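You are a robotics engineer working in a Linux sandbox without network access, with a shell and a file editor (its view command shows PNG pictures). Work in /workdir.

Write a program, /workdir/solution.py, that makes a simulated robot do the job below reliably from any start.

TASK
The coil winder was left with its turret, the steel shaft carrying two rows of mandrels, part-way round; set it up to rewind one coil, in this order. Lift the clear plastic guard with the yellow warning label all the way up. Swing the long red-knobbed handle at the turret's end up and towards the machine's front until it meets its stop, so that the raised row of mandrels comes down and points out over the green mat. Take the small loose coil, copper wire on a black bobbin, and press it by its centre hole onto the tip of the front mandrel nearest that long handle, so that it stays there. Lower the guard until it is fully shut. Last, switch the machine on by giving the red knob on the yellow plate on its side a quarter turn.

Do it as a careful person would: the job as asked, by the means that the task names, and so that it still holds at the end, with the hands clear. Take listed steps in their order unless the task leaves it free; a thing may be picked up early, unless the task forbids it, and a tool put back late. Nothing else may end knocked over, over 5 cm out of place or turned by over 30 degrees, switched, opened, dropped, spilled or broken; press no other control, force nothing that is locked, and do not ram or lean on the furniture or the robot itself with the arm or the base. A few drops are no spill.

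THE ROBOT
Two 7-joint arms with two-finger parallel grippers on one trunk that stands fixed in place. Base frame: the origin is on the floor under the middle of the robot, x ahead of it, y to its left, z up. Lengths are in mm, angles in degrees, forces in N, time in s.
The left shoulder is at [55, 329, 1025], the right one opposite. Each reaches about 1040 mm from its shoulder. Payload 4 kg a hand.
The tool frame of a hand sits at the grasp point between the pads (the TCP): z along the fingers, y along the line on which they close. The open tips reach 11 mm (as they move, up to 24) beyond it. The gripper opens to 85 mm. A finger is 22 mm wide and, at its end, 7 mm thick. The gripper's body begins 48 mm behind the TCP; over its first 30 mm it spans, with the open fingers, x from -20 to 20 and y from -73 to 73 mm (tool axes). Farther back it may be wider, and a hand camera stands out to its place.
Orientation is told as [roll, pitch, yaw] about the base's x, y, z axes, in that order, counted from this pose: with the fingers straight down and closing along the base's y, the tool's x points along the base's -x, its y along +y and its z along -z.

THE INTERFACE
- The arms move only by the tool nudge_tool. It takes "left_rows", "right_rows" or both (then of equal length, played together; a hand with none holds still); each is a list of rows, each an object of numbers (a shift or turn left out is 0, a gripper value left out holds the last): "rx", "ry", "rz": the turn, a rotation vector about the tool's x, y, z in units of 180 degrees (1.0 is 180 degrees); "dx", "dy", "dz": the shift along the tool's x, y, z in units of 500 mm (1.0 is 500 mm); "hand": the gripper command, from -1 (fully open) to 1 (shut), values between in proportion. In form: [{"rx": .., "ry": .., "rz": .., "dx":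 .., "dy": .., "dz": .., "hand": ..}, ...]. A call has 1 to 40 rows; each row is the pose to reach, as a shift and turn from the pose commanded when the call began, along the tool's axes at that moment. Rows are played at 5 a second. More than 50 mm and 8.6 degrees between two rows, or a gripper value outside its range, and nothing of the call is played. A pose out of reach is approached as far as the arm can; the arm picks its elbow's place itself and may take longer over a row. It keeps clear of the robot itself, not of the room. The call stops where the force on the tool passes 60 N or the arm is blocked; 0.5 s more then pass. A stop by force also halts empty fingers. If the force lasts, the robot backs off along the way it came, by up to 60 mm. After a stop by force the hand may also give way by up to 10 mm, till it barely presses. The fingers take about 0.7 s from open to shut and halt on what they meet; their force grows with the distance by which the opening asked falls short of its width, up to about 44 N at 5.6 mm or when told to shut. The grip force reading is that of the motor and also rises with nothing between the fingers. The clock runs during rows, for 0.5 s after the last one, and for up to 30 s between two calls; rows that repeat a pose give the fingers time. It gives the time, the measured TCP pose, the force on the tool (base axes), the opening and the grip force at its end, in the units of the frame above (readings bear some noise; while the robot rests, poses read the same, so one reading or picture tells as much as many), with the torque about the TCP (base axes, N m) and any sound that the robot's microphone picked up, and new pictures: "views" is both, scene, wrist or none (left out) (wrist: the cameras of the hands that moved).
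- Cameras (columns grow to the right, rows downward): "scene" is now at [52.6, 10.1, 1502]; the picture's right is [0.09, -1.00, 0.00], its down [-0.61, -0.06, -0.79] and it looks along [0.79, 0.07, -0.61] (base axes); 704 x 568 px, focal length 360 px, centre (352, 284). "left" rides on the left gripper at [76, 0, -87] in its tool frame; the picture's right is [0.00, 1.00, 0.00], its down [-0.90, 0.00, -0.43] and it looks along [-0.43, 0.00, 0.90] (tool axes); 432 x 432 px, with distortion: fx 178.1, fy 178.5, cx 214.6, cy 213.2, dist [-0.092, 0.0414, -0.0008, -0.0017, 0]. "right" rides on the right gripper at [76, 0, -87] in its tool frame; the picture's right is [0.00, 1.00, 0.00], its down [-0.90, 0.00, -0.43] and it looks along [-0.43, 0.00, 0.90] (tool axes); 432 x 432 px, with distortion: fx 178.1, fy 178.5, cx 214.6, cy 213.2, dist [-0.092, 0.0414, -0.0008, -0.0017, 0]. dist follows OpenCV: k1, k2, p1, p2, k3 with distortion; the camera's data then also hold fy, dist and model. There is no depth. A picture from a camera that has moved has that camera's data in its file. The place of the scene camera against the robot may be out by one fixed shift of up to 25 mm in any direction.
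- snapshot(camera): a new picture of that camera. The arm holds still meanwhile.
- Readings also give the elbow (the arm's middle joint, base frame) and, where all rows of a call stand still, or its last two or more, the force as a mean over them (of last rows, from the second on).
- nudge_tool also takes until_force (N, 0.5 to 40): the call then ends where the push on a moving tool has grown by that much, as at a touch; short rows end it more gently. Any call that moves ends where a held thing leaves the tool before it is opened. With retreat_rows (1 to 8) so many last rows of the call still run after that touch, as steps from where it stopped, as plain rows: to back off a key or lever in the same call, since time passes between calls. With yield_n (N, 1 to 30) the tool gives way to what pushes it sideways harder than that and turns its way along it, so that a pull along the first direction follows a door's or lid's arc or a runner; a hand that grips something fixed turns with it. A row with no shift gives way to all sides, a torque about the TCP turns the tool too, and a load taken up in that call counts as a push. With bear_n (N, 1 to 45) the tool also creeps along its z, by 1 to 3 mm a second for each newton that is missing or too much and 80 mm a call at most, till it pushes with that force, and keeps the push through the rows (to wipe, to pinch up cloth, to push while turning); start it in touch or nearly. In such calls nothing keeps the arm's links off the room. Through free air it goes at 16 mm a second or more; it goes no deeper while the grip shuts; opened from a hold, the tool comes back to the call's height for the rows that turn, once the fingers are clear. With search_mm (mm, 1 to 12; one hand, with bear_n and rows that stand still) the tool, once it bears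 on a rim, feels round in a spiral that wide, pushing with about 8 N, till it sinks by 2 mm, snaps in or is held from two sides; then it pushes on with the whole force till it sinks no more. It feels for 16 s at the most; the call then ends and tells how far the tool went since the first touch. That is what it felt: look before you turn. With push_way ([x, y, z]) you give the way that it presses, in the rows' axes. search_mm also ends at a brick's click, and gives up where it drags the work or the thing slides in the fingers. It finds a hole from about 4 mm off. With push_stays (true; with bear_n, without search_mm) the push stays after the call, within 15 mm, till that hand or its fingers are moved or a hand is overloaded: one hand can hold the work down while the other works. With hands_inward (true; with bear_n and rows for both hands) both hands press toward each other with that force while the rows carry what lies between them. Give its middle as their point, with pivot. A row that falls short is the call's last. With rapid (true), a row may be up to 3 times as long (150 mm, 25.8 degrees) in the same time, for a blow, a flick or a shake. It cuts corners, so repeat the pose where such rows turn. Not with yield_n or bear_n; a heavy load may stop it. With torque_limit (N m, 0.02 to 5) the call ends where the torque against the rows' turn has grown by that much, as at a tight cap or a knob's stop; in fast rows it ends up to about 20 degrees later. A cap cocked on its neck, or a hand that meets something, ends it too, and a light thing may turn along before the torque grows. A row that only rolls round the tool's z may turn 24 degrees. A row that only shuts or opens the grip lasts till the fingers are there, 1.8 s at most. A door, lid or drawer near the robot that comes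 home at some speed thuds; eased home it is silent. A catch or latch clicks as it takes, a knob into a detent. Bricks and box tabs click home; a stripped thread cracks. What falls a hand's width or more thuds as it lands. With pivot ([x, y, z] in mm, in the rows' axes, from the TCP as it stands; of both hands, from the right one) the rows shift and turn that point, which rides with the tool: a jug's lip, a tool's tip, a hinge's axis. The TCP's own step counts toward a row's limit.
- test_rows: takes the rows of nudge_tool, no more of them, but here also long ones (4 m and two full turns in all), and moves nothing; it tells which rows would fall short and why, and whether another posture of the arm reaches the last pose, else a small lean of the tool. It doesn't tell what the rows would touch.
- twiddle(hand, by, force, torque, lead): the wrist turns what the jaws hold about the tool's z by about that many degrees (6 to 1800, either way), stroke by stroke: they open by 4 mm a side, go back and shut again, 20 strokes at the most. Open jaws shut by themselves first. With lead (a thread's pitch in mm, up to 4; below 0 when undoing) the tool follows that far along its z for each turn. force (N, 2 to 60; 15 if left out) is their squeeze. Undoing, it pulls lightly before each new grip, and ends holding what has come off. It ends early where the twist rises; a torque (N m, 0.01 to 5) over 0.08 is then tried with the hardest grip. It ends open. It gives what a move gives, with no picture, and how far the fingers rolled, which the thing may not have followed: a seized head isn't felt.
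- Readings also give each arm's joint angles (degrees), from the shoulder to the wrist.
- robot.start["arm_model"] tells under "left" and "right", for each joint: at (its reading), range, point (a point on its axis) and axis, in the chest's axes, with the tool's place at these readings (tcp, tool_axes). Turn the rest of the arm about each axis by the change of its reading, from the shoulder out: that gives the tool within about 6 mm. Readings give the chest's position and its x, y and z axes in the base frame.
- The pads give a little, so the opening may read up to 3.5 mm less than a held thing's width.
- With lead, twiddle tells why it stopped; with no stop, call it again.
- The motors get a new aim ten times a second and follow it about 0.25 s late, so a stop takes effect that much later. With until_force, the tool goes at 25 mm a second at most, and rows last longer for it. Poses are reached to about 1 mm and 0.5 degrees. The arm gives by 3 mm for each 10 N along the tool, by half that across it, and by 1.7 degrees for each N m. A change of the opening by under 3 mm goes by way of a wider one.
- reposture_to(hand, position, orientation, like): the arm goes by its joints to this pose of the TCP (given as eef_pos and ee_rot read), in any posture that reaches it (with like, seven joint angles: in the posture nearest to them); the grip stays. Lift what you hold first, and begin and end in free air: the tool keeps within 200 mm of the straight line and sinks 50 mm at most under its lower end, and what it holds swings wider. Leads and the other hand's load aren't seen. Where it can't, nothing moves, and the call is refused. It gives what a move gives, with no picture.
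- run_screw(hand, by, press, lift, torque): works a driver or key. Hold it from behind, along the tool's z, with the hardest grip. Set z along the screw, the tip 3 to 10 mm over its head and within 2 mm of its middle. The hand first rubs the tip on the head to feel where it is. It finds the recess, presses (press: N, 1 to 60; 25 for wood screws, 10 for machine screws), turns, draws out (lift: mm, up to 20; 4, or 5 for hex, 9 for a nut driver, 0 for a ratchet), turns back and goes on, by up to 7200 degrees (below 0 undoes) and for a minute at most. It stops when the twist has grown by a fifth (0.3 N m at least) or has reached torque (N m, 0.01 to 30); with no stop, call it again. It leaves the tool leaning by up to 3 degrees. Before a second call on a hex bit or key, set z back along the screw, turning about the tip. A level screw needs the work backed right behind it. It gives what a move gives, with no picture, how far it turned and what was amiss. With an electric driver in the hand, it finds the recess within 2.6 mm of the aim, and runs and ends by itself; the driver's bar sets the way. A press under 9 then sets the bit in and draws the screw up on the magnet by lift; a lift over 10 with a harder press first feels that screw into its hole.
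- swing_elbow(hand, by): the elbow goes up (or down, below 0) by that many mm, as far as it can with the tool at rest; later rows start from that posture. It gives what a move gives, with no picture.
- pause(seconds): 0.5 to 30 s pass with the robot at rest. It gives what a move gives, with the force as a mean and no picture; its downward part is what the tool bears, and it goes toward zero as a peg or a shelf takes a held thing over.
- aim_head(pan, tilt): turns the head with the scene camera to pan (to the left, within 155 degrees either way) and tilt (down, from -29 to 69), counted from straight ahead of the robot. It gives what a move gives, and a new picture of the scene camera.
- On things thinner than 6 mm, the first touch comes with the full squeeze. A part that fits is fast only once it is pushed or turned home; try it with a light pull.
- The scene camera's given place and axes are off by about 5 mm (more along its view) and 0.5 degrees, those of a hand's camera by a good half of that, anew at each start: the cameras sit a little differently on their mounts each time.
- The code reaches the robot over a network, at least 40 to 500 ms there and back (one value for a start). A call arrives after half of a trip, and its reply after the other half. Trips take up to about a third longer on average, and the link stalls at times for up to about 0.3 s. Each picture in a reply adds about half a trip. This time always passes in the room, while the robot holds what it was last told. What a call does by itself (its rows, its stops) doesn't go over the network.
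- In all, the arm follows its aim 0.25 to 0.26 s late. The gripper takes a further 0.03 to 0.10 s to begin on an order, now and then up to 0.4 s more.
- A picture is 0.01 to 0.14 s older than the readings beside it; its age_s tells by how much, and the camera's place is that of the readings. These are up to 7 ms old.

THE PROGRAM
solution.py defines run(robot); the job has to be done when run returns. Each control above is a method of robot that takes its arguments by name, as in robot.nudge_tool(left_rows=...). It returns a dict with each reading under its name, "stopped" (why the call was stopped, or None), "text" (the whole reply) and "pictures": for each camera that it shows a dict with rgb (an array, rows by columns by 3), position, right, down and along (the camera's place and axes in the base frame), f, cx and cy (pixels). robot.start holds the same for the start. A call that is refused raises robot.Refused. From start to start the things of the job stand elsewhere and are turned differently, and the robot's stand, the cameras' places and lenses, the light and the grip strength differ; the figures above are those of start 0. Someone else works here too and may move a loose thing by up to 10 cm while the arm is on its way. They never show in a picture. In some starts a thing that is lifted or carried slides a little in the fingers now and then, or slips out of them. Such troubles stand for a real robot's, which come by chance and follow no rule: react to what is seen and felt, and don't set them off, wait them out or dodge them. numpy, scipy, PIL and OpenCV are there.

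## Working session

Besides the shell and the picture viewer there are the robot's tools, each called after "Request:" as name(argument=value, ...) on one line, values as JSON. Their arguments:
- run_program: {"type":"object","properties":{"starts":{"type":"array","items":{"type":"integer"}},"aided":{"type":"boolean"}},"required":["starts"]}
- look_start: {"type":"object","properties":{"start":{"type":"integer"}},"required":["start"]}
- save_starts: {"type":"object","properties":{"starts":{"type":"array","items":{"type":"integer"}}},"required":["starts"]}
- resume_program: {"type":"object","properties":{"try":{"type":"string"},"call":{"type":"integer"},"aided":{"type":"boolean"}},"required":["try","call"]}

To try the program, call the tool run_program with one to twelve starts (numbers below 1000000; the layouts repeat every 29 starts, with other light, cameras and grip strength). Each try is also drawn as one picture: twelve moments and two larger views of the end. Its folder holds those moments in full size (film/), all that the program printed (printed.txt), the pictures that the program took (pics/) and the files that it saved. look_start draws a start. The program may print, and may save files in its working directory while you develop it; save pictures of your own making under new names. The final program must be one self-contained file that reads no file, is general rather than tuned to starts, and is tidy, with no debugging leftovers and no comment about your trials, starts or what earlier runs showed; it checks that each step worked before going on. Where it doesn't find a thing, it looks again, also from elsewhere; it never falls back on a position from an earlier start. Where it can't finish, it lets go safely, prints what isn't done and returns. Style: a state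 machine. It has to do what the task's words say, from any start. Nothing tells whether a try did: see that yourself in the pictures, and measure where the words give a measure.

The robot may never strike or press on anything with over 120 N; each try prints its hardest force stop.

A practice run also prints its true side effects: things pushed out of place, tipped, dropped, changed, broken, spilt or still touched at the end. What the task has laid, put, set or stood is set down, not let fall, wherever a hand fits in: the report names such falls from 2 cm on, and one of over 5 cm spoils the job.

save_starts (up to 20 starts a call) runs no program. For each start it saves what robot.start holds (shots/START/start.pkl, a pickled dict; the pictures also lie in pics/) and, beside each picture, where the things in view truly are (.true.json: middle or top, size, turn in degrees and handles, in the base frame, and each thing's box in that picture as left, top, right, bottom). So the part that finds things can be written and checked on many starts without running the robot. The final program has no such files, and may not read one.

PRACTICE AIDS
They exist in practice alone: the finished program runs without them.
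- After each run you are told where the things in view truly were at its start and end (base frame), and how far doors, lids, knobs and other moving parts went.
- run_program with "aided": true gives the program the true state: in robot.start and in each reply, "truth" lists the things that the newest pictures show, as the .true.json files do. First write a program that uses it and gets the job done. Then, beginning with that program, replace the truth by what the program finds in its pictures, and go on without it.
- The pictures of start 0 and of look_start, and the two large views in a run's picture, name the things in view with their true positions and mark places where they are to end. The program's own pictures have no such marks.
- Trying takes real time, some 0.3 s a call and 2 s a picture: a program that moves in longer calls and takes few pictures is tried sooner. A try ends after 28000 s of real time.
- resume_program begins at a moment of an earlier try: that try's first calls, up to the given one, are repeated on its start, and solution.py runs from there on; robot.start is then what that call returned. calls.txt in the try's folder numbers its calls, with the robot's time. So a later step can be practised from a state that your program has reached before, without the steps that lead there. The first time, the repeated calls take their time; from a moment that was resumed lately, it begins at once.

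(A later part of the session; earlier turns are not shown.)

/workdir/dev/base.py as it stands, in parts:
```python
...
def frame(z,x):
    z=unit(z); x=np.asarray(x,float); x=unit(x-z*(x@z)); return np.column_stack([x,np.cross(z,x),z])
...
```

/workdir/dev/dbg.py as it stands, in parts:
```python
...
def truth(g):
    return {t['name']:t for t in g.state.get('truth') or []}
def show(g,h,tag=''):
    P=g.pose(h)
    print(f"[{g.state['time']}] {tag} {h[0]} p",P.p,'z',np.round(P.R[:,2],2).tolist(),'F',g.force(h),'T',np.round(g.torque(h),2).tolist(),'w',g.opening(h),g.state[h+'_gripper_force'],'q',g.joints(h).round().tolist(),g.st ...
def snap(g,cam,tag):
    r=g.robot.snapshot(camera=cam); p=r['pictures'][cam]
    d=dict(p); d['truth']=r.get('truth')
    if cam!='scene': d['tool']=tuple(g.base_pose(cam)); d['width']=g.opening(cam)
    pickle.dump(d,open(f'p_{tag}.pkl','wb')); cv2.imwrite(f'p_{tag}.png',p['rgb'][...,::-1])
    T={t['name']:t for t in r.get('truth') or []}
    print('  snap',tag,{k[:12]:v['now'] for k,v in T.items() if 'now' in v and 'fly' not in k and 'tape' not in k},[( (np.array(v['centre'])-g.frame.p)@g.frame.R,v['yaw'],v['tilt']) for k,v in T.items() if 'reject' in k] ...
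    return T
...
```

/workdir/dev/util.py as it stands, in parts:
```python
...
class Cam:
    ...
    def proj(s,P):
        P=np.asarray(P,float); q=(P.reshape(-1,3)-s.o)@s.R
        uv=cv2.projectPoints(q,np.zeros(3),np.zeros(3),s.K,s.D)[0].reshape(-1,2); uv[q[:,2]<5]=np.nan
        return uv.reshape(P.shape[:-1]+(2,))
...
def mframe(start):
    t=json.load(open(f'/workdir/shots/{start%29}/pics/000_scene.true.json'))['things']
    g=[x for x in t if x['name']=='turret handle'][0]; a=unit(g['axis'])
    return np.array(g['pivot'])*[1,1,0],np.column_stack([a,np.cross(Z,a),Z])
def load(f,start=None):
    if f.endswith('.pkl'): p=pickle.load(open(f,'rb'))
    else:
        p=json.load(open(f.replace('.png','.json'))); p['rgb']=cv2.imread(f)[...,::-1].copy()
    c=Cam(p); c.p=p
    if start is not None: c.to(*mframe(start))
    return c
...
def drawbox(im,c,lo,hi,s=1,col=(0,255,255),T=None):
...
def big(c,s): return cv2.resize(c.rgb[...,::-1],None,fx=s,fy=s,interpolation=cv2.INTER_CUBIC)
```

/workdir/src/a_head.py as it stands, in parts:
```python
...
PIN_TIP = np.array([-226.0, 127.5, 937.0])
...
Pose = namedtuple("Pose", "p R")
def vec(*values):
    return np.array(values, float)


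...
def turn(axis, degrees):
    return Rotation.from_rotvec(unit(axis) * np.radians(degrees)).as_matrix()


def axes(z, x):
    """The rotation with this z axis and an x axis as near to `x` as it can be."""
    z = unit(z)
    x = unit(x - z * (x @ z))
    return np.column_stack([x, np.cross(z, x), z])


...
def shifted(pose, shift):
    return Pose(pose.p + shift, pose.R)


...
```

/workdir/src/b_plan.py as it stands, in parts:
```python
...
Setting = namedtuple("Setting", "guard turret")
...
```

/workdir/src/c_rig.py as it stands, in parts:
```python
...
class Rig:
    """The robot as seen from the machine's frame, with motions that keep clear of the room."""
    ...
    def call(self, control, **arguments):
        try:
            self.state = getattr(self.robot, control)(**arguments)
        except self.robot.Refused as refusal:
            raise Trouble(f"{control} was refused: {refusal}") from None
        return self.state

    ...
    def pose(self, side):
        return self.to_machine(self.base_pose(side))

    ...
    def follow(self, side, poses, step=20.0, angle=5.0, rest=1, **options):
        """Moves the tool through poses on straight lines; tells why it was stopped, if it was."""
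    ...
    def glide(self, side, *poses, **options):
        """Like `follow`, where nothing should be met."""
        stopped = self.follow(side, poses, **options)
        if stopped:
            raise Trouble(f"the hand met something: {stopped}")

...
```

View /workdir/v/m.png

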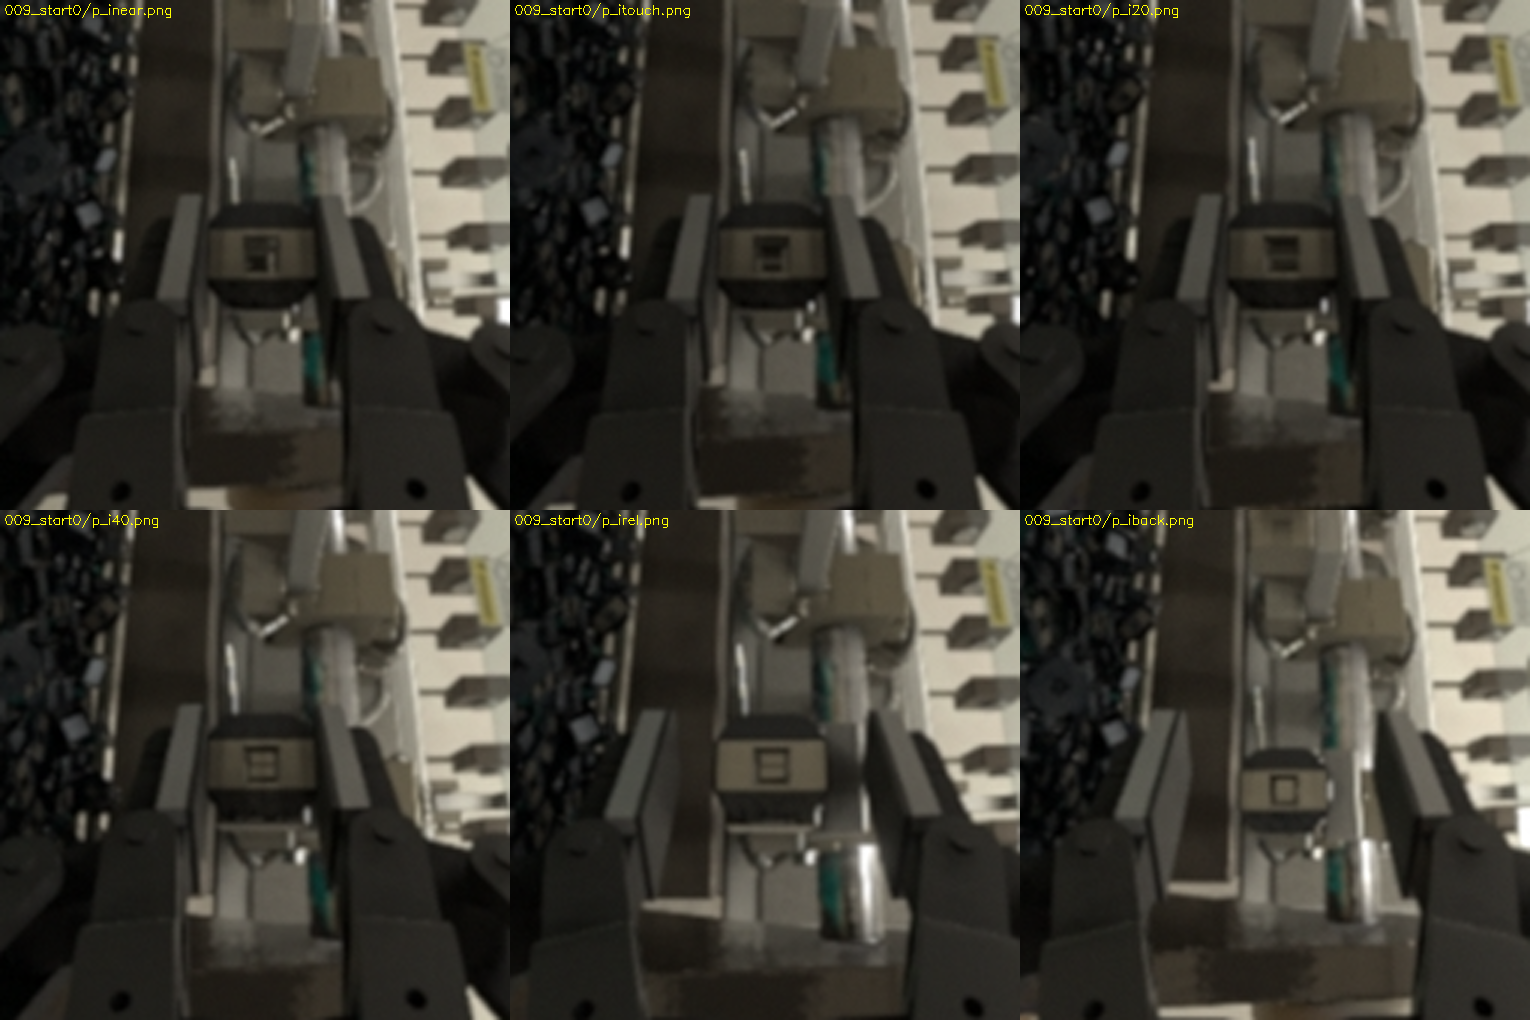

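```bash
cd /workdir; cat > dev/e6.py <<'E'
def run(robot):
    g=Rig(robot); g.frame=Pose(vec(900,34,0),np.eye(3)); g.setting=Setting(100,0)
    h='left'
    inh=vec(-4.8,0,16.9)
    R0=axes(vec(1,-1,0),Y)
    def coil():
        t=truth(g).get('loosely wound reject coil')
        return None if t is None else np.array(t['centre'])-g.frame.p
    for mode,ox,oz,tw in (('p',1.5,0,0),('p',0,2,0),('p',-2,-2,0),('s',0,0,0),('s',2,2,0),('s',-3.5,0,0),('s',0,-3.5,0),('s',3,3,0),('s',1,1,8),('s',-4,4,0)):
        R=turn(Y,tw)@R0; o=vec(ox,0,oz)
        at=lambda d:Pose(PIN_TIP+o+Y*(9.5+d)-R@inh,R)
        print('---',mode,ox,oz,tw)
        g.glide(h,at(6),step=8,rest=3); g.glide(h,at(6),rest=2)
        g.follow(h,[at(-10)],step=1.5,until_force=4); show(g,h,'touch')
        way=(R.T@-Y).tolist()
        if mode=='p': g.call('nudge_tool',left_rows=[{}]*10,bear_n=12,push_way=way)
        else: g.call('nudge_tool',left_rows=[{}]*4,bear_n=22,push_way=way,search_mm=6)
        show(g,h,'pressed'); T=snap(g,h,f'{mode}{ox}_{oz}_{tw}')
        cc=np.array(T['loosely wound reject coil']['centre'])-g.frame.p
        H=g.pose(h); g.follow(h,[shifted(H,Y*35)],step=3); show(g,h,'back'); T=snap(g,h,'b')
        H=g.pose(h); cc=np.array(T['loosely wound reject coil']['centre'])-g.frame.p; print('inhand',H.R.T@(cc-H.p))
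E
cat src/a_head.py src/b_plan.py src/c_rig.py dev/dbg.py dev/e6.py > solution.py
```

```text
(no output)
```

Request:
resume_program(try="runs/008_start0", call=76, aided=true)

```text
start 0: the program ran to its end; ended at 325 s after 70 calls; force stops 0; side effects: reject coil is still touched; picture: runs/010_start0/film.png
truly, at the start (base frame, mm): clear winder guard middle [920.0, -141.0, 1077.0], turned to -0.0 degrees (shut 0.0, open 100.0); turret handle middle [908.0, 32.0, 972.0], turned to 80.0 degrees (shut 0.0, open 180.0); loosely wound reject coil middle [624.0, 438.0, 719.0], turned 118.0 degrees; sixth side A mandrel top [674.0, 85.0, 1083.0], turned -180.0 degrees; main switch middle [562.0, -275.0, 945.0], turned to 0.0 degrees (shut 0.0, open 90.0); sixth winding flyer middle [674.0, -144.0, 1007.0], turned to 0.0 degrees (shut 0.0, open 360.0)
truly, at the end (base frame, mm): clear winder guard middle [920.0, -236.0, 1247.0], turned to 100.0 degrees (shut 0.0, open 100.0); turret handle middle [908.0, 33.0, 973.0], turned to 0.1 degrees (shut 0.0, open 180.0); loosely wound reject coil middle [673.0, 187.0, 938.0], turned 79.0 degrees; sixth side A mandrel top [674.0, 152.0, 941.0], turned -180.0 degrees; main switch middle [562.0, -275.0, 945.0], turned to 0.0 degrees (shut 0.0, open 90.0); empty bobbin middle [670.0, 103.0, 812.0], turned -86.0 degrees; empty bobbin middle [695.0, 100.0, 809.0], turned 0.0 degrees; empty bobbin middle [722.0, 106.0, 812.0], turned 179.0 degrees; tape strip length middle [778.0, 206.0, 800.0], turned to 0.0 degrees (shut 0.0, open 110.0); tape strip length middle [777.0, 218.0, 800.0], turned to 0.1 degrees (shut 0.0, open 110.0); empty bobbin middle [653.0, 75.0, 812.0], turned 91.0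 degrees; tape strip length middle [779.0, 195.0, 800.0], turned to -0.1 degrees (shut 0.0, open 110.0); tape strip length middle [776.0, 230.0, 800.0], turned to -0.1 degrees (shut 0.0, open 110.0); tape strip middle [775.0, 243.0, 800.0], turned -175.0 degrees; tape strip length middle [781.0, 183.0, 800.0], turned to 0.0 degrees (shut 0.0, open 110.0); empty bobbin middle [678.0, 71.0, 812.0], turned 177.0 degrees
truly, parts that move: clear winder guard turns from 0 (shut) to 100 (open) degrees: -0 at the start, -0 to 100 on the way, 100 at the end; turret handle turns from 0 (shut) to 180 (open) degrees: 80 at the start, 0 to 80 on the way, 0.1 at the end; main switch turns from 0 (shut) to 90 (open) degrees: 0 at the start, 0 to 0 on the way, 0 at the end; sixth winding flyer turns from 0 (shut) to 360 (open) degrees: 0 at the start, 0 to 0 on the way, 0 at the end; tape strip length turns from 0 (shut) to 110 (open) degrees: -0.1 at the start, -0.1 to -0.1 on the way, -0.1 at the end; tape strip length turns from 0 (shut) to 110 (open) degrees: 0.1 at the start, 0.1 to 0.1 on the way, 0.1 at the end; tape strip length turns from 0 (shut) to 110 (open) degrees: 0 at the start, 0 to 0 on the way, 0 at the end; tape strip length turns from 0 (shut) to 110 (open) degrees: -0.1 at the start, -0.1 to -0.1 on the way, -0.1 at the end
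 far along as the tool got"]
[296.4] pressed l p [-235.7  146.6  938.5] z [0.73, -0.68, -0.07] F [-0.4  0.6 -0.2] T [-0.01, -0.16, -0.01] w 25.6 43.5 q [-53.0, 96.0, -80.0, 117.0, 15.0, -22.0, -8.0] stopped in row 4 (left hand): it sank and bears again, or is held from two sides; the commanded pose is now the measured one ['the left tool went since the first touch: [-3.2, -5.0, -0.1]', 'stopped in row 4 (left hand): it sank and bears again, or is held from two sides; the commanded pose is now the measured one']
  snap s1_1_8 {'clear winder': 100.0, 'turret handl': 0.0, 'main switch': 0.0} [(array([-226.,  131.,  937.]), 150.0, 88)] [array([-226.,  118.,  941.])]
[300.4] back l p [-236.   181.2  938.1] z [0.73, -0.68, -0.07] F [-0.2  0.2  0. ] T [0.02, 0.02, 0.01] w 25.6 44.3 q [-58.0, 96.0, -80.0, 116.0, 16.0, -16.0, -9.0]  []
  snap b {'clear winder': 100.0, 'turret handl': 0.3, 'main switch': 0.0} [(array([-226.,  166.,  937.]), 154.0, 88)] [array([-226.,  118.,  942.])]
inhand [-4.4  0.1 17.7]
--- s -4 4 0
[307.0] touch l p [-238.6  151.8  942.7] z [0.71, -0.71, -0.01] F [-0.5  0.8  0.4] T [-0.03, 0.0, 0.0] w 25.6 43.8 q [-55.0, 101.0, -82.0, 115.0, 20.0, -16.0, -7.0] stopped in row 8 (left hand): the force on the tool changed by as much as was asked; the commanded pose now lies on the row's line, as far along as the tool got ["stopped in row 8 (left hand): the force on the tool changed by as much as was asked; the commanded pose now lies on the row's line, as far along as the tool got"]
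[320.4] pressed l p [-235.3  133.   937.1] z [0.73, -0.68, -0.0] F [-0.7  1.2  0.3] T [-0.05, 0.01, -0.11] w 25.6 44.0 q [-52.0, 102.0, -81.0, 116.0, 20.0, -23.0, -6.0] stopped in row 4 (left hand): it sank and bears again, or is held from two sides; the commanded pose is now the measured one ['the left tool went since the first touch: [3.1, -18.7, -5.2]', 'stopped in row 4 (left hand): it sank and bears again, or is held from two sides; the commanded pose is now the measured one']
  snap s-4_4_0 {'clear winder': 100.0, 'turret handl': -0.0, 'main switch': 0.0} [(array([-226.,  118.,  937.]), 79.0, 90)] [array([-226.,  118.,  941.])]
[324.4] back l p [-236.9  167.7  938.1] z [0.73, -0.68, -0.01] F [-0.2 -0.3 -0.2] T [0.01, 0.01, -0.02] w 25.6 43.8 q [-57.0, 102.0, -82.0, 116.0, 21.0, -17.0, -6.0]  []
  snap b {'clear winder': 100.0, 'turret handl': 0.1, 'main switch': 0.0} [(array([-227.,  153.,  938.]), 79.0, 90)] [array([-226.,  118.,  941.])]
inhand [-4.1  0.  17.2]
```

```bash
cd /workdir; sed -E "s/q \[[^]]*\]//; s/\{'clear[^}]*\}//; s/\[array\(\[-226.,  118.,  941.\]\)\]//; s/stopped in row ([0-9]+) \(left hand\): the force on the tool changed.*/FORCE \1/" runs/010_start0/printed.txt | cut -c1-420
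```

```text
--- p 1.5 0 0
[141.9] touch l p [-231.9  151.9  936.6] z [0.71, -0.7, -0.0] F [ 0.3  1.5 -0.7] T [0.0, -0.03, 0.01] w 25.6 44.0  FORCE 8
[144.7] pressed l p [-229.9  151.8  936. ] z [0.72, -0.7, 0.0] F [-3.1 11.1  0.3] T [-0.02, 0.0, 0.01] w 25.6 44.3   []
  snap p1.5_0_0  [(array([-221.,  136.,  936.]), 0.0, 90)] 
[148.8] back l p [-230.6  178.   937.2] z [0.71, -0.71, -0.0] F [-0.1 -0.1  0.3] T [0.04, 0.03, 0.01] w 25.6 43.4   []
  snap b  [(array([-222.,  162.,  937.]), -4.0, 90)] 
inhand [-5.2 -0.2 17.4]
--- p 0 2 0
[155.3] touch l p [-233.5  151.7  939.6] z [0.71, -0.71, -0.0] F [0.6 0.1 0.2] T [0.0, -0.01, 0.01] w 25.6 43.4  FORCE 8
[158.1] pressed l p [-232.6  151.8  940.3] z [0.71, -0.7, 0.0] F [-3.  11.2 -0.7] T [0.04, 0.0, -0.03] w 25.6 43.9   []
  snap p0_2_0  [(array([-224.,  136.,  940.]), 22.0, 90)] 
[162.2] back l p [-233.7  178.5  940.4] z [0.71, -0.71, -0.0] F [-0.1  0.2  0. ] T [-0.01, -0.01, 0.0] w 25.6 44.1   []
  snap b  [(array([-225.,  163.,  940.]), -7.0, 90)] 
inhand [-4.8 -0.4 17.1]
--- p -2 -2 0
[168.9] touch l p [-236.1  151.8  935.1] z [0.71, -0.71, -0.0] F [0.2 1.1 0.6] T [-0.02, 0.0, 0.02] w 25.6 43.5  FORCE 9
[171.8] pressed l p [-235.   151.5  934.9] z [0.72, -0.7, 0.0] F [-2.9 12.7  0.9] T [-0.05, -0.04, 0.06] w 25.6 43.5   []
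  snap p-2_-2_0  [(array([-226.,  136.,  935.]), -21.0, 90)] 
[175.8] back l p [-235.9  178.1  933.9] z [0.71, -0.71, -0.0] F [ 0.  -0.5  0.1] T [0.01, -0.01, 0.03] w 25.6 43.3   []
  snap b  [(array([-227.,  162.,  934.]), -8.0, 90)] 
inhand [-5.1  0.1 17.7]
--- s 0 0 0
[183.1] touch l p [-234.8  147.8  937. ] z [0.71, -0.71, -0.0] F [-0.1  0.4  0.3] T [0.02, 0.03, 0.03] w 25.6 44.0  FORCE 12
[192.8] pressed l p [-236.5  141.8  937.8] z [0.75, -0.66, -0.02] F [ 0.6 -0.3 -0.4] T [0.01, -0.03, -0.08] w 25.6 43.3  stopped in row 4 (left hand): it sank and bears again, or is held from two sides; the commanded pose is now the measured one ['the left tool went since the first touch: [-1.6, -5.8, 0.8]', 'stopped in row 4 (left hand): it sank and bears again, or is held from two sides; the commanded pose is now t
  snap s0_0_0  [(array([-226.,  127.,  937.]), 92.0, 88)] 
[196.9] back l p [-236.9  176.7  938.5] z [0.76, -0.65, -0.02] F [ 0.  -0.2 -0.8] T [-0.03, 0.0, 0.0] w 25.6 43.4   []
  snap b  [(array([-227.,  161.,  938.]), 92.0, 88)] [array([-226.,  118.,  942.])]
inhand [-5.4 -0.  17.8]
--- s 2 2 0
[203.5] touch l p [-233.2  151.8  939.4] z [0.71, -0.7, 0.0] F [-0.7  0.8 -0.4] T [0.02, -0.04, -0.01] w 25.6 43.9  FORCE 8
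[211.3] pressed l p [-235.7  138.5  936.7] z [0.74, -0.68, 0.0] F [ 0.8  0.3 -0.3] T [-0.02, 0.02, -0.13] w 25.6 44.1  stopped in row 4 (left hand): it sank and bears again, or is held from two sides; the commanded pose is now the measured one ['the left tool went since the first touch: [-3.3, -13.4, -2.4]', 'stopped in row 4 (left hand): it sank and bears again, or is held from two sides; the commanded pose is now t
  snap s2_2_0  [(array([-226.,  123.,  937.]), -109.0, 90)] 
[215.4] back l p [-235.9  173.   936.4] z [0.74, -0.67, 0.0] F [-0.4  0.2  0.7] T [0.01, 0.02, 0.03] w 25.6 43.6   []
  snap b  [(array([-225.,  158.,  936.]), -109.0, 90)] [array([-226.,  118.,  942.])]
inhand [-3.8 -0.5 18.1]
--- s -3.5 0 0
[222.2] touch l p [-238.7  152.   938.2] z [0.71, -0.71, -0.0] F [ 0.2  0.4 -0.9] T [0.03, -0.02, 0.01] w 25.6 43.9  FORCE 9
[232.3] pressed l p [-235.3  132.9  937. ] z [0.73, -0.69, -0.0] F [-0.3  0.7 -0.8] T [-0.03, -0.02, -0.11] w 25.6 43.8  stopped in row 4 (left hand): it sank and bears again, or is held from two sides; the commanded pose is now the measured one ['the left tool went since the first touch: [3.2, -18.6, -1.0]', 'stopped in row 4 (left hand): it sank and bears again, or is held from two sides; the commanded pose is now 
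  snap s-3.5_0_0  [(array([-226.,  118.,  937.]), 92.0, 90)] 
[236.4] back l p [-235.1  167.3  937.2] z [0.73, -0.68, -0.0] F [-1.1  0.5 -0.3] T [0.02, -0.01, 0.0] w 25.6 43.8   []
  snap b  [(array([-226.,  152.,  937.]), 92.0, 90)] 
inhand [-5.  -0.1 17.1]
--- s 0 -3.5 0
[242.9] touch l p [-234.1  151.8  933.3] z [0.71, -0.71, -0.0] F [ 0.4  0.1 -0.9] T [0.01, -0.03, 0.0] w 25.6 44.1  FORCE 9
[253.2] pressed l p [-235.5  136.9  937.2] z [0.73, -0.68, -0.0] F [ 1.3 -0.6 -1.2] T [0.03, -0.01, -0.16] w 25.6 44.1  stopped in row 4 (left hand): it sank and bears again, or is held from two sides; the commanded pose is now the measured one ['the left tool went since the first touch: [-1.7, -14.7, 4.4]', 'stopped in row 4 (left hand): it sank and bears again, or is held from two sides; the commanded pose is now t
  snap s0_-3.5_0  [(array([-226.,  122.,  937.]), 84.0, 90)] 
[257.2] back l p [-235.8  171.9  937.9] z [0.74, -0.67, -0.0] F [-0.3  0.5 -0.4] T [0.01, 0.0, 0.0] w 25.6 43.6   []
  snap b  [(array([-226.,  156.,  938.]), 87.0, 90)] 
inhand [-5.2  0.2 17.9]
--- s 3 3 0
[263.6] touch l p [-230.4  151.8  940.4] z [0.71, -0.71, 0.0] F [ 0.   0.7 -0.9] T [0.02, 0.02, -0.03] w 25.6 44.2  FORCE 8
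[272.6] pressed l p [-235.2  132.9  936.7] z [0.73, -0.69, 0.01] F [-1.   1.  -0.6] T [-0.01, 0.01, -0.11] w 25.6 44.2  stopped in row 4 (left hand): it sank and bears again, or is held from two sides; the commanded pose is now the measured one ['the left tool went since the first touch: [-4.7, -18.8, -3.5]', 'stopped in row 4 (left hand): it sank and bears again, or is held from two sides; the commanded pose is now 
  snap s3_3_0  [(array([-226.,  117.,  937.]), -101.0, 91)] 
[276.7] back l p [-235.8  167.5  936.9] z [0.73, -0.68, 0.0] F [ 0.1 -0.1 -1.3] T [0.03, -0.02, -0.03] w 25.6 43.1   []
  snap b  [(array([-227.,  152.,  937.]), -105.0, 91)] [array([-226.,  118.,  942.])]
inhand [-5.3 -0.  17. ]
--- s 1 1 8
[283.5] touch l p [-233.   151.6  938.6] z [0.7, -0.71, -0.1] F [ 0.5  0.2 -0.5] T [0.03, 0.0, 0.02] w 25.6 43.9  FORCE 9
[296.4] pressed l p [-235.7  146.6  938.5] z [0.73, -0.68, -0.07] F [-0.4  0.6 -0.2] T [-0.01, -0.16, -0.01] w 25.6 43.5  stopped in row 4 (left hand): it sank and bears again, or is held from two sides; the commanded pose is now the measured one ['the left tool went since the first touch: [-3.2, -5.0, -0.1]', 'stopped in row 4 (left hand): it sank and bears again, or is held from two sides; the commanded pose is now
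  snap s1_1_8  [(array([-226.,  131.,  937.]), 150.0, 88)] 
[300.4] back l p [-236.   181.2  938.1] z [0.73, -0.68, -0.07] F [-0.2  0.2  0. ] T [0.02, 0.02, 0.01] w 25.6 44.3   []
  snap b  [(array([-226.,  166.,  937.]), 154.0, 88)] [array([-226.,  118.,  942.])]
inhand [-4.4  0.1 17.7]
--- s -4 4 0
[307.0] touch l p [-238.6  151.8  942.7] z [0.71, -0.71, -0.01] F [-0.5  0.8  0.4] T [-0.03, 0.0, 0.0] w 25.6 43.8  FORCE 8
[320.4] pressed l p [-235.3  133.   937.1] z [0.73, -0.68, -0.0] F [-0.7  1.2  0.3] T [-0.05, 0.01, -0.11] w 25.6 44.0  stopped in row 4 (left hand): it sank and bears again, or is held from two sides; the commanded pose is now the measured one ['the left tool went since the first touch: [3.1, -18.7, -5.2]', 'stopped in row 4 (left hand): it sank and bears again, or is held from two sides; the commanded pose is now t
  snap s-4_4_0  [(array([-226.,  118.,  937.]), 79.0, 90)] 
[324.4] back l p [-236.9  167.7  938.1] z [0.73, -0.68, -0.01] F [-0.2 -0.3 -0.2] T [0.01, 0.01, -0.02] w 25.6 43.8   []
  snap b  [(array([-227.,  153.,  938.]), 79.0, 90)] 
inhand [-4.1  0.  17.2]
```

```bash
cd /workdir; sed -E "s/q \[[^]]*\]//; s/\[\(array.*//" runs/007_start0/printed.txt | grep -v rep | cut -c1-200 | head -32; cat > /tmp/a.py <<'E'
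exec(open('dev/util.py').read())
ims=[]
for n in (5,14,27,2,10,13):
  for cam in ('scene','left'):
    c=load(f'shots/{n}/pics/000_{cam}.png',n)
    o,M=mframe(n)
    t=[x for x in json.load(open(f'shots/{n}/pics/000_scene.true.json'))['things'] if 'reject' in x['name']][0]
    p=M.T@(np.array(t['centre'])-o); 
    if cam=='scene': print(n,p)
    u=c.proj(p)
    if not np.isfinite(u).all(): ims.append(np.zeros((400,400,3),np.uint8)); continue
    w=50
    im=cv2.getRectSubPix(c.rgb[...,::-1].copy(),(2*w,2*w),tuple(map(float,u)))
    ims.append(cv2.resize(im,None,fx=4,fy=4,interpolation=cv2.INTER_CUBIC))
cv2.imwrite('v/m.png',np.vstack([np.hstack(ims[i:i+4]) for i in (0,4,8)]))
E
python3 /tmp/a.py
```

```text
7.073417663574219 [ 10.6  22.2 -20.8  81.3  49.7  38.3 124.1]
[9.0] pre r p [-182.  -174.4 1160. ] z [0.79, 0.0, -0.62] F [ 0.1 -0.1 -0.7] T [-0.06, 0.0, -0.01] w 28.7 0.0   []
  snap gpre {'clear winder': -0.0, 'turret handl': 80.0, 'main switch': 0.0} 
[11.7] at r p [-142.3 -172.3 1129.8] z [0.79, 0.0, -0.62] F [ 0.  -0.4 -0.6] T [0.03, 0.03, 0.0] w 28.7 0.1   []
  snap gat {'clear winder': -0.0, 'turret handl': 80.0, 'main switch': 0.0} 
[13.9] grip r p [-142.4 -173.9 1129.2] z [0.79, -0.0, -0.62] F [-0.1 -2.7  0.3] T [0.07, 0.01, 0.24] w 10.1 44.1   []
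  snap ggrip {'clear winder': -0.0, 'turret handl': 80.0, 'main switch': 0.0} 
[16.8] 10 r p [-142.2 -175.6 1130. ] z [0.77, 0.11, -0.62] F [  8.7   3.  -17.6] T [-0.12, -0.03, 0.27] w 10.1 43.6   []
  snap g10 {'clear winder': 0.0, 'turret handl': 80.0, 'main switch': 0.0} 
[20.2] 30 r p [-142.4 -191.2 1183.3] z [0.78, 0.32, -0.54] F [ 14.    7.8 -24.4] T [0.07, -0.03, 0.24] w 10.1 43.9   []
  snap g30 {'clear winder': 26.7, 'turret handl': 80.0, 'main switch': 0.0} 
[24.2] 60 r p [-142.8 -240.9 1230.1] z [0.79, 0.53, -0.31] F [ 23.4   8.8 -27.9] T [-0.07, 0.19, 0.28] w 10.1 44.0   []
  snap g60 {'clear winder': 59.7, 'turret handl': 80.0, 'main switch': 0.0} 
[28.3] 90 r p [-142.9 -295.3 1241.9] z [0.79, 0.61, -0.01] F [ 24.9  14.2 -28.7] T [-0.31, 0.16, -0.2] w 10.1 44.1   []
  snap g90 {'clear winder': 86.2, 'turret handl': 80.0, 'main switch': 0.0} 
[30.6] 97 r p [-142.7 -310.9 1240.6] z [0.79, 0.61, 0.08] F [ 26.7  17.9 -28.2] T [-0.15, 0.13, -0.21] w 10.1 43.9   []
  snap g97 {'clear winder': 93.7, 'turret handl': 80.0, 'main switch': 0.0} 
[32.8] 100 r p [-142.8 -319.9 1239.2] z [0.79, 0.61, 0.11] F [ 26.6  19.9 -26.1] T [-0.13, 0.11, -0.12] w 10.1 43.2   []
  snap g100 {'clear winder': 98.1, 'turret handl': 80.0, 'main switch': 0.0} 
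[35.0] 102 r p [-143.  -324.  1238.3] z [0.79, 0.61, 0.13] F [ 29.2  20.8 -26.1] T [-0.1, 0.13, -0.03] w 10.1 43.4   []
  snap g102 {'clear winder': 100.0, 'turret handl': 80.0, 'main switch': 0.0} 
[38.4] rel r p [-143.  -324.  1238.3] z [0.79, 0.61, 0.13] F [-0.1 -0.6 -0.3] T [0.01, 0.0, -0.01] w 27.5 0.0   []
[40.5] back r p [-194.3 -370.9 1249.5] z [0.79, 0.59, 0.15] F [ 0.4 -0.1 -0.3] T [0.0, -0.01, 0.02] w 27.5 0.1   []
  snap gback {'clear winder': 100.0, 'turret handl': 80.0, 'main switch': 0.0} 
[69.0] park r p [-732.4 -645.1 1194.8] z [0.0, 0.0, -1.0] F [ 0.6  0.2 -0.1] T [-0.01, 0.03, -0.01] w 27.5 0.0   []
  snap open {'clear winder': 100.0, 'turret handl': 80.0, 'main switch': 0.0} 
(1, -0.3, -1) (np.float64(52.47433320837402), array([  41.9,   15.5,  -28.6,  115.8, -106.5,  -43.5,  -12.4]))
(1, -1, -1) (np.float64(23.40551493325779), array([157. , -40.2,  85.6, 136.3, 117.4,  48.3, -31.8]))
(1, 0, -0.5) (np.float64(63.256958884086174), array([ 44.3,  41.6, -54.5, 113.1,  93.5,  95.1, -61.4]))
(0.3, 0, -1) (np.float64(65.45741684856176), array([  17.3,   41.2,  -70.1,   77. ,   55. ,   85.5, -128.2]))
[83.9] pre l p [-485.7  -75.8 1019.5] z [0.69, -0.21, -0.69] F [-0.6  0.2  1.1] T [0.01, 0.0, -0.01] w 55.0 0.1   []
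  snap bpre {'clear winder': 100.0, 'turret handl': 80.0, 'main switch': 0.0} 
5 [-313.  124.  719.]
14 [-312.  169.  719.]
27 [-312.  193.  719.]
2 [-283.  232.  719.]
10 [-280.72  235.47  719.  ]
13 [-287.09  323.85  719.  ]
```

View /workdir/v/m.png

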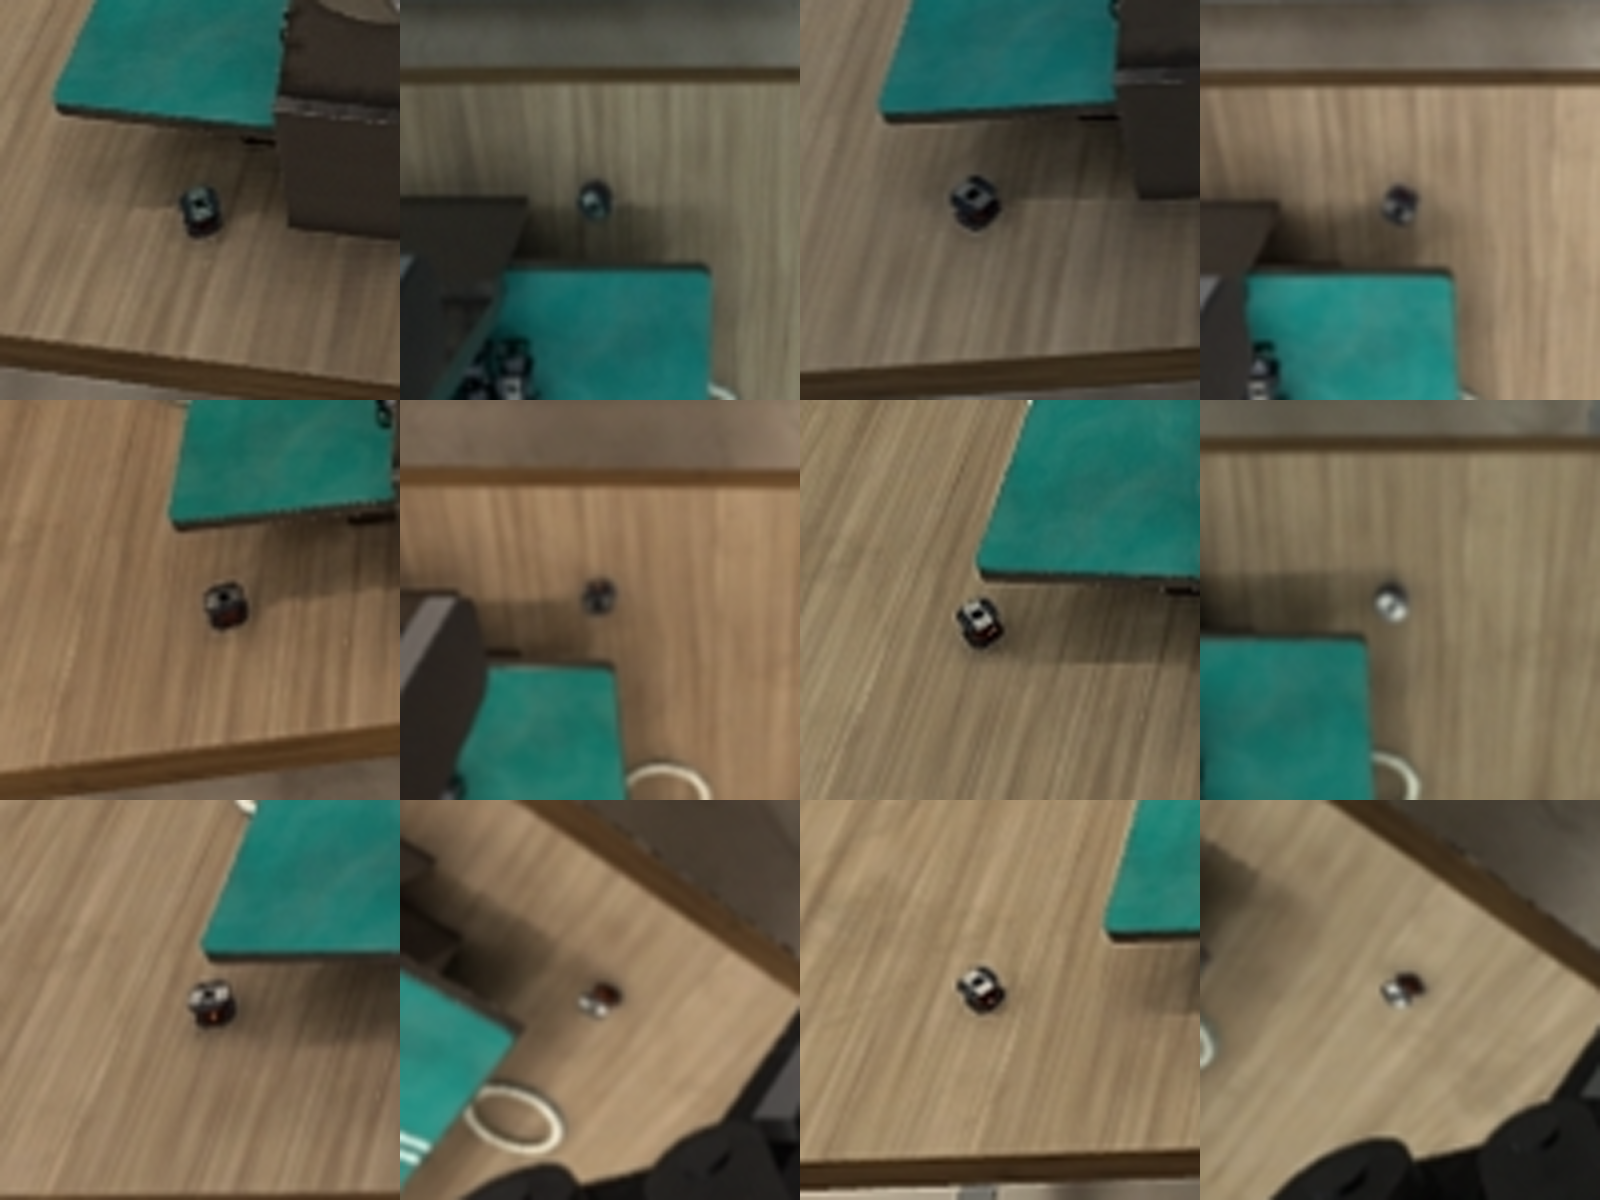

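```bash
cd /workdir; cat > /tmp/a.py <<'E'
exec(open('dev/util.py').read())
out=[]
for f,n in (('shots/5/pics/000_left.png',5),('shots/27/pics/000_scene.png',27),('shots/10/pics/000_left.png',10),('runs/009_start0/p_end.pkl',0)):
    c=load(f,n); s=5; im=big(c,s)
    for lo,hi,col in (((-262,-100,790),(262,215,800),(0,255,255)),((-335,-165,710),(-285,72,900),(0,0,255)),((-420,-890,709),(800,605,710),(255,0,0))):
        drawbox(im,c,lo,hi,s,col)
    u=(c.proj(np.array([-300,130,780.]))*s).astype(int); w=450
    im=cv2.copyMakeBorder(im,w,w,w,w,0)
    out.append(im[u[1]:u[1]+2*w,u[0]:u[0]+2*w]); print(f,u//s-w//s)
cv2.imwrite('v/m.png',np.vstack([np.hstack(out[:2]),np.hstack(out[2:])]))
E
python3 /tmp/a.py
```

```text
shots/5/pics/000_left.png [100 152]
shots/27/pics/000_scene.png [162 265]
shots/10/pics/000_left.png [-61 153]
runs/009_start0/p_end.pkl [220 287]
```

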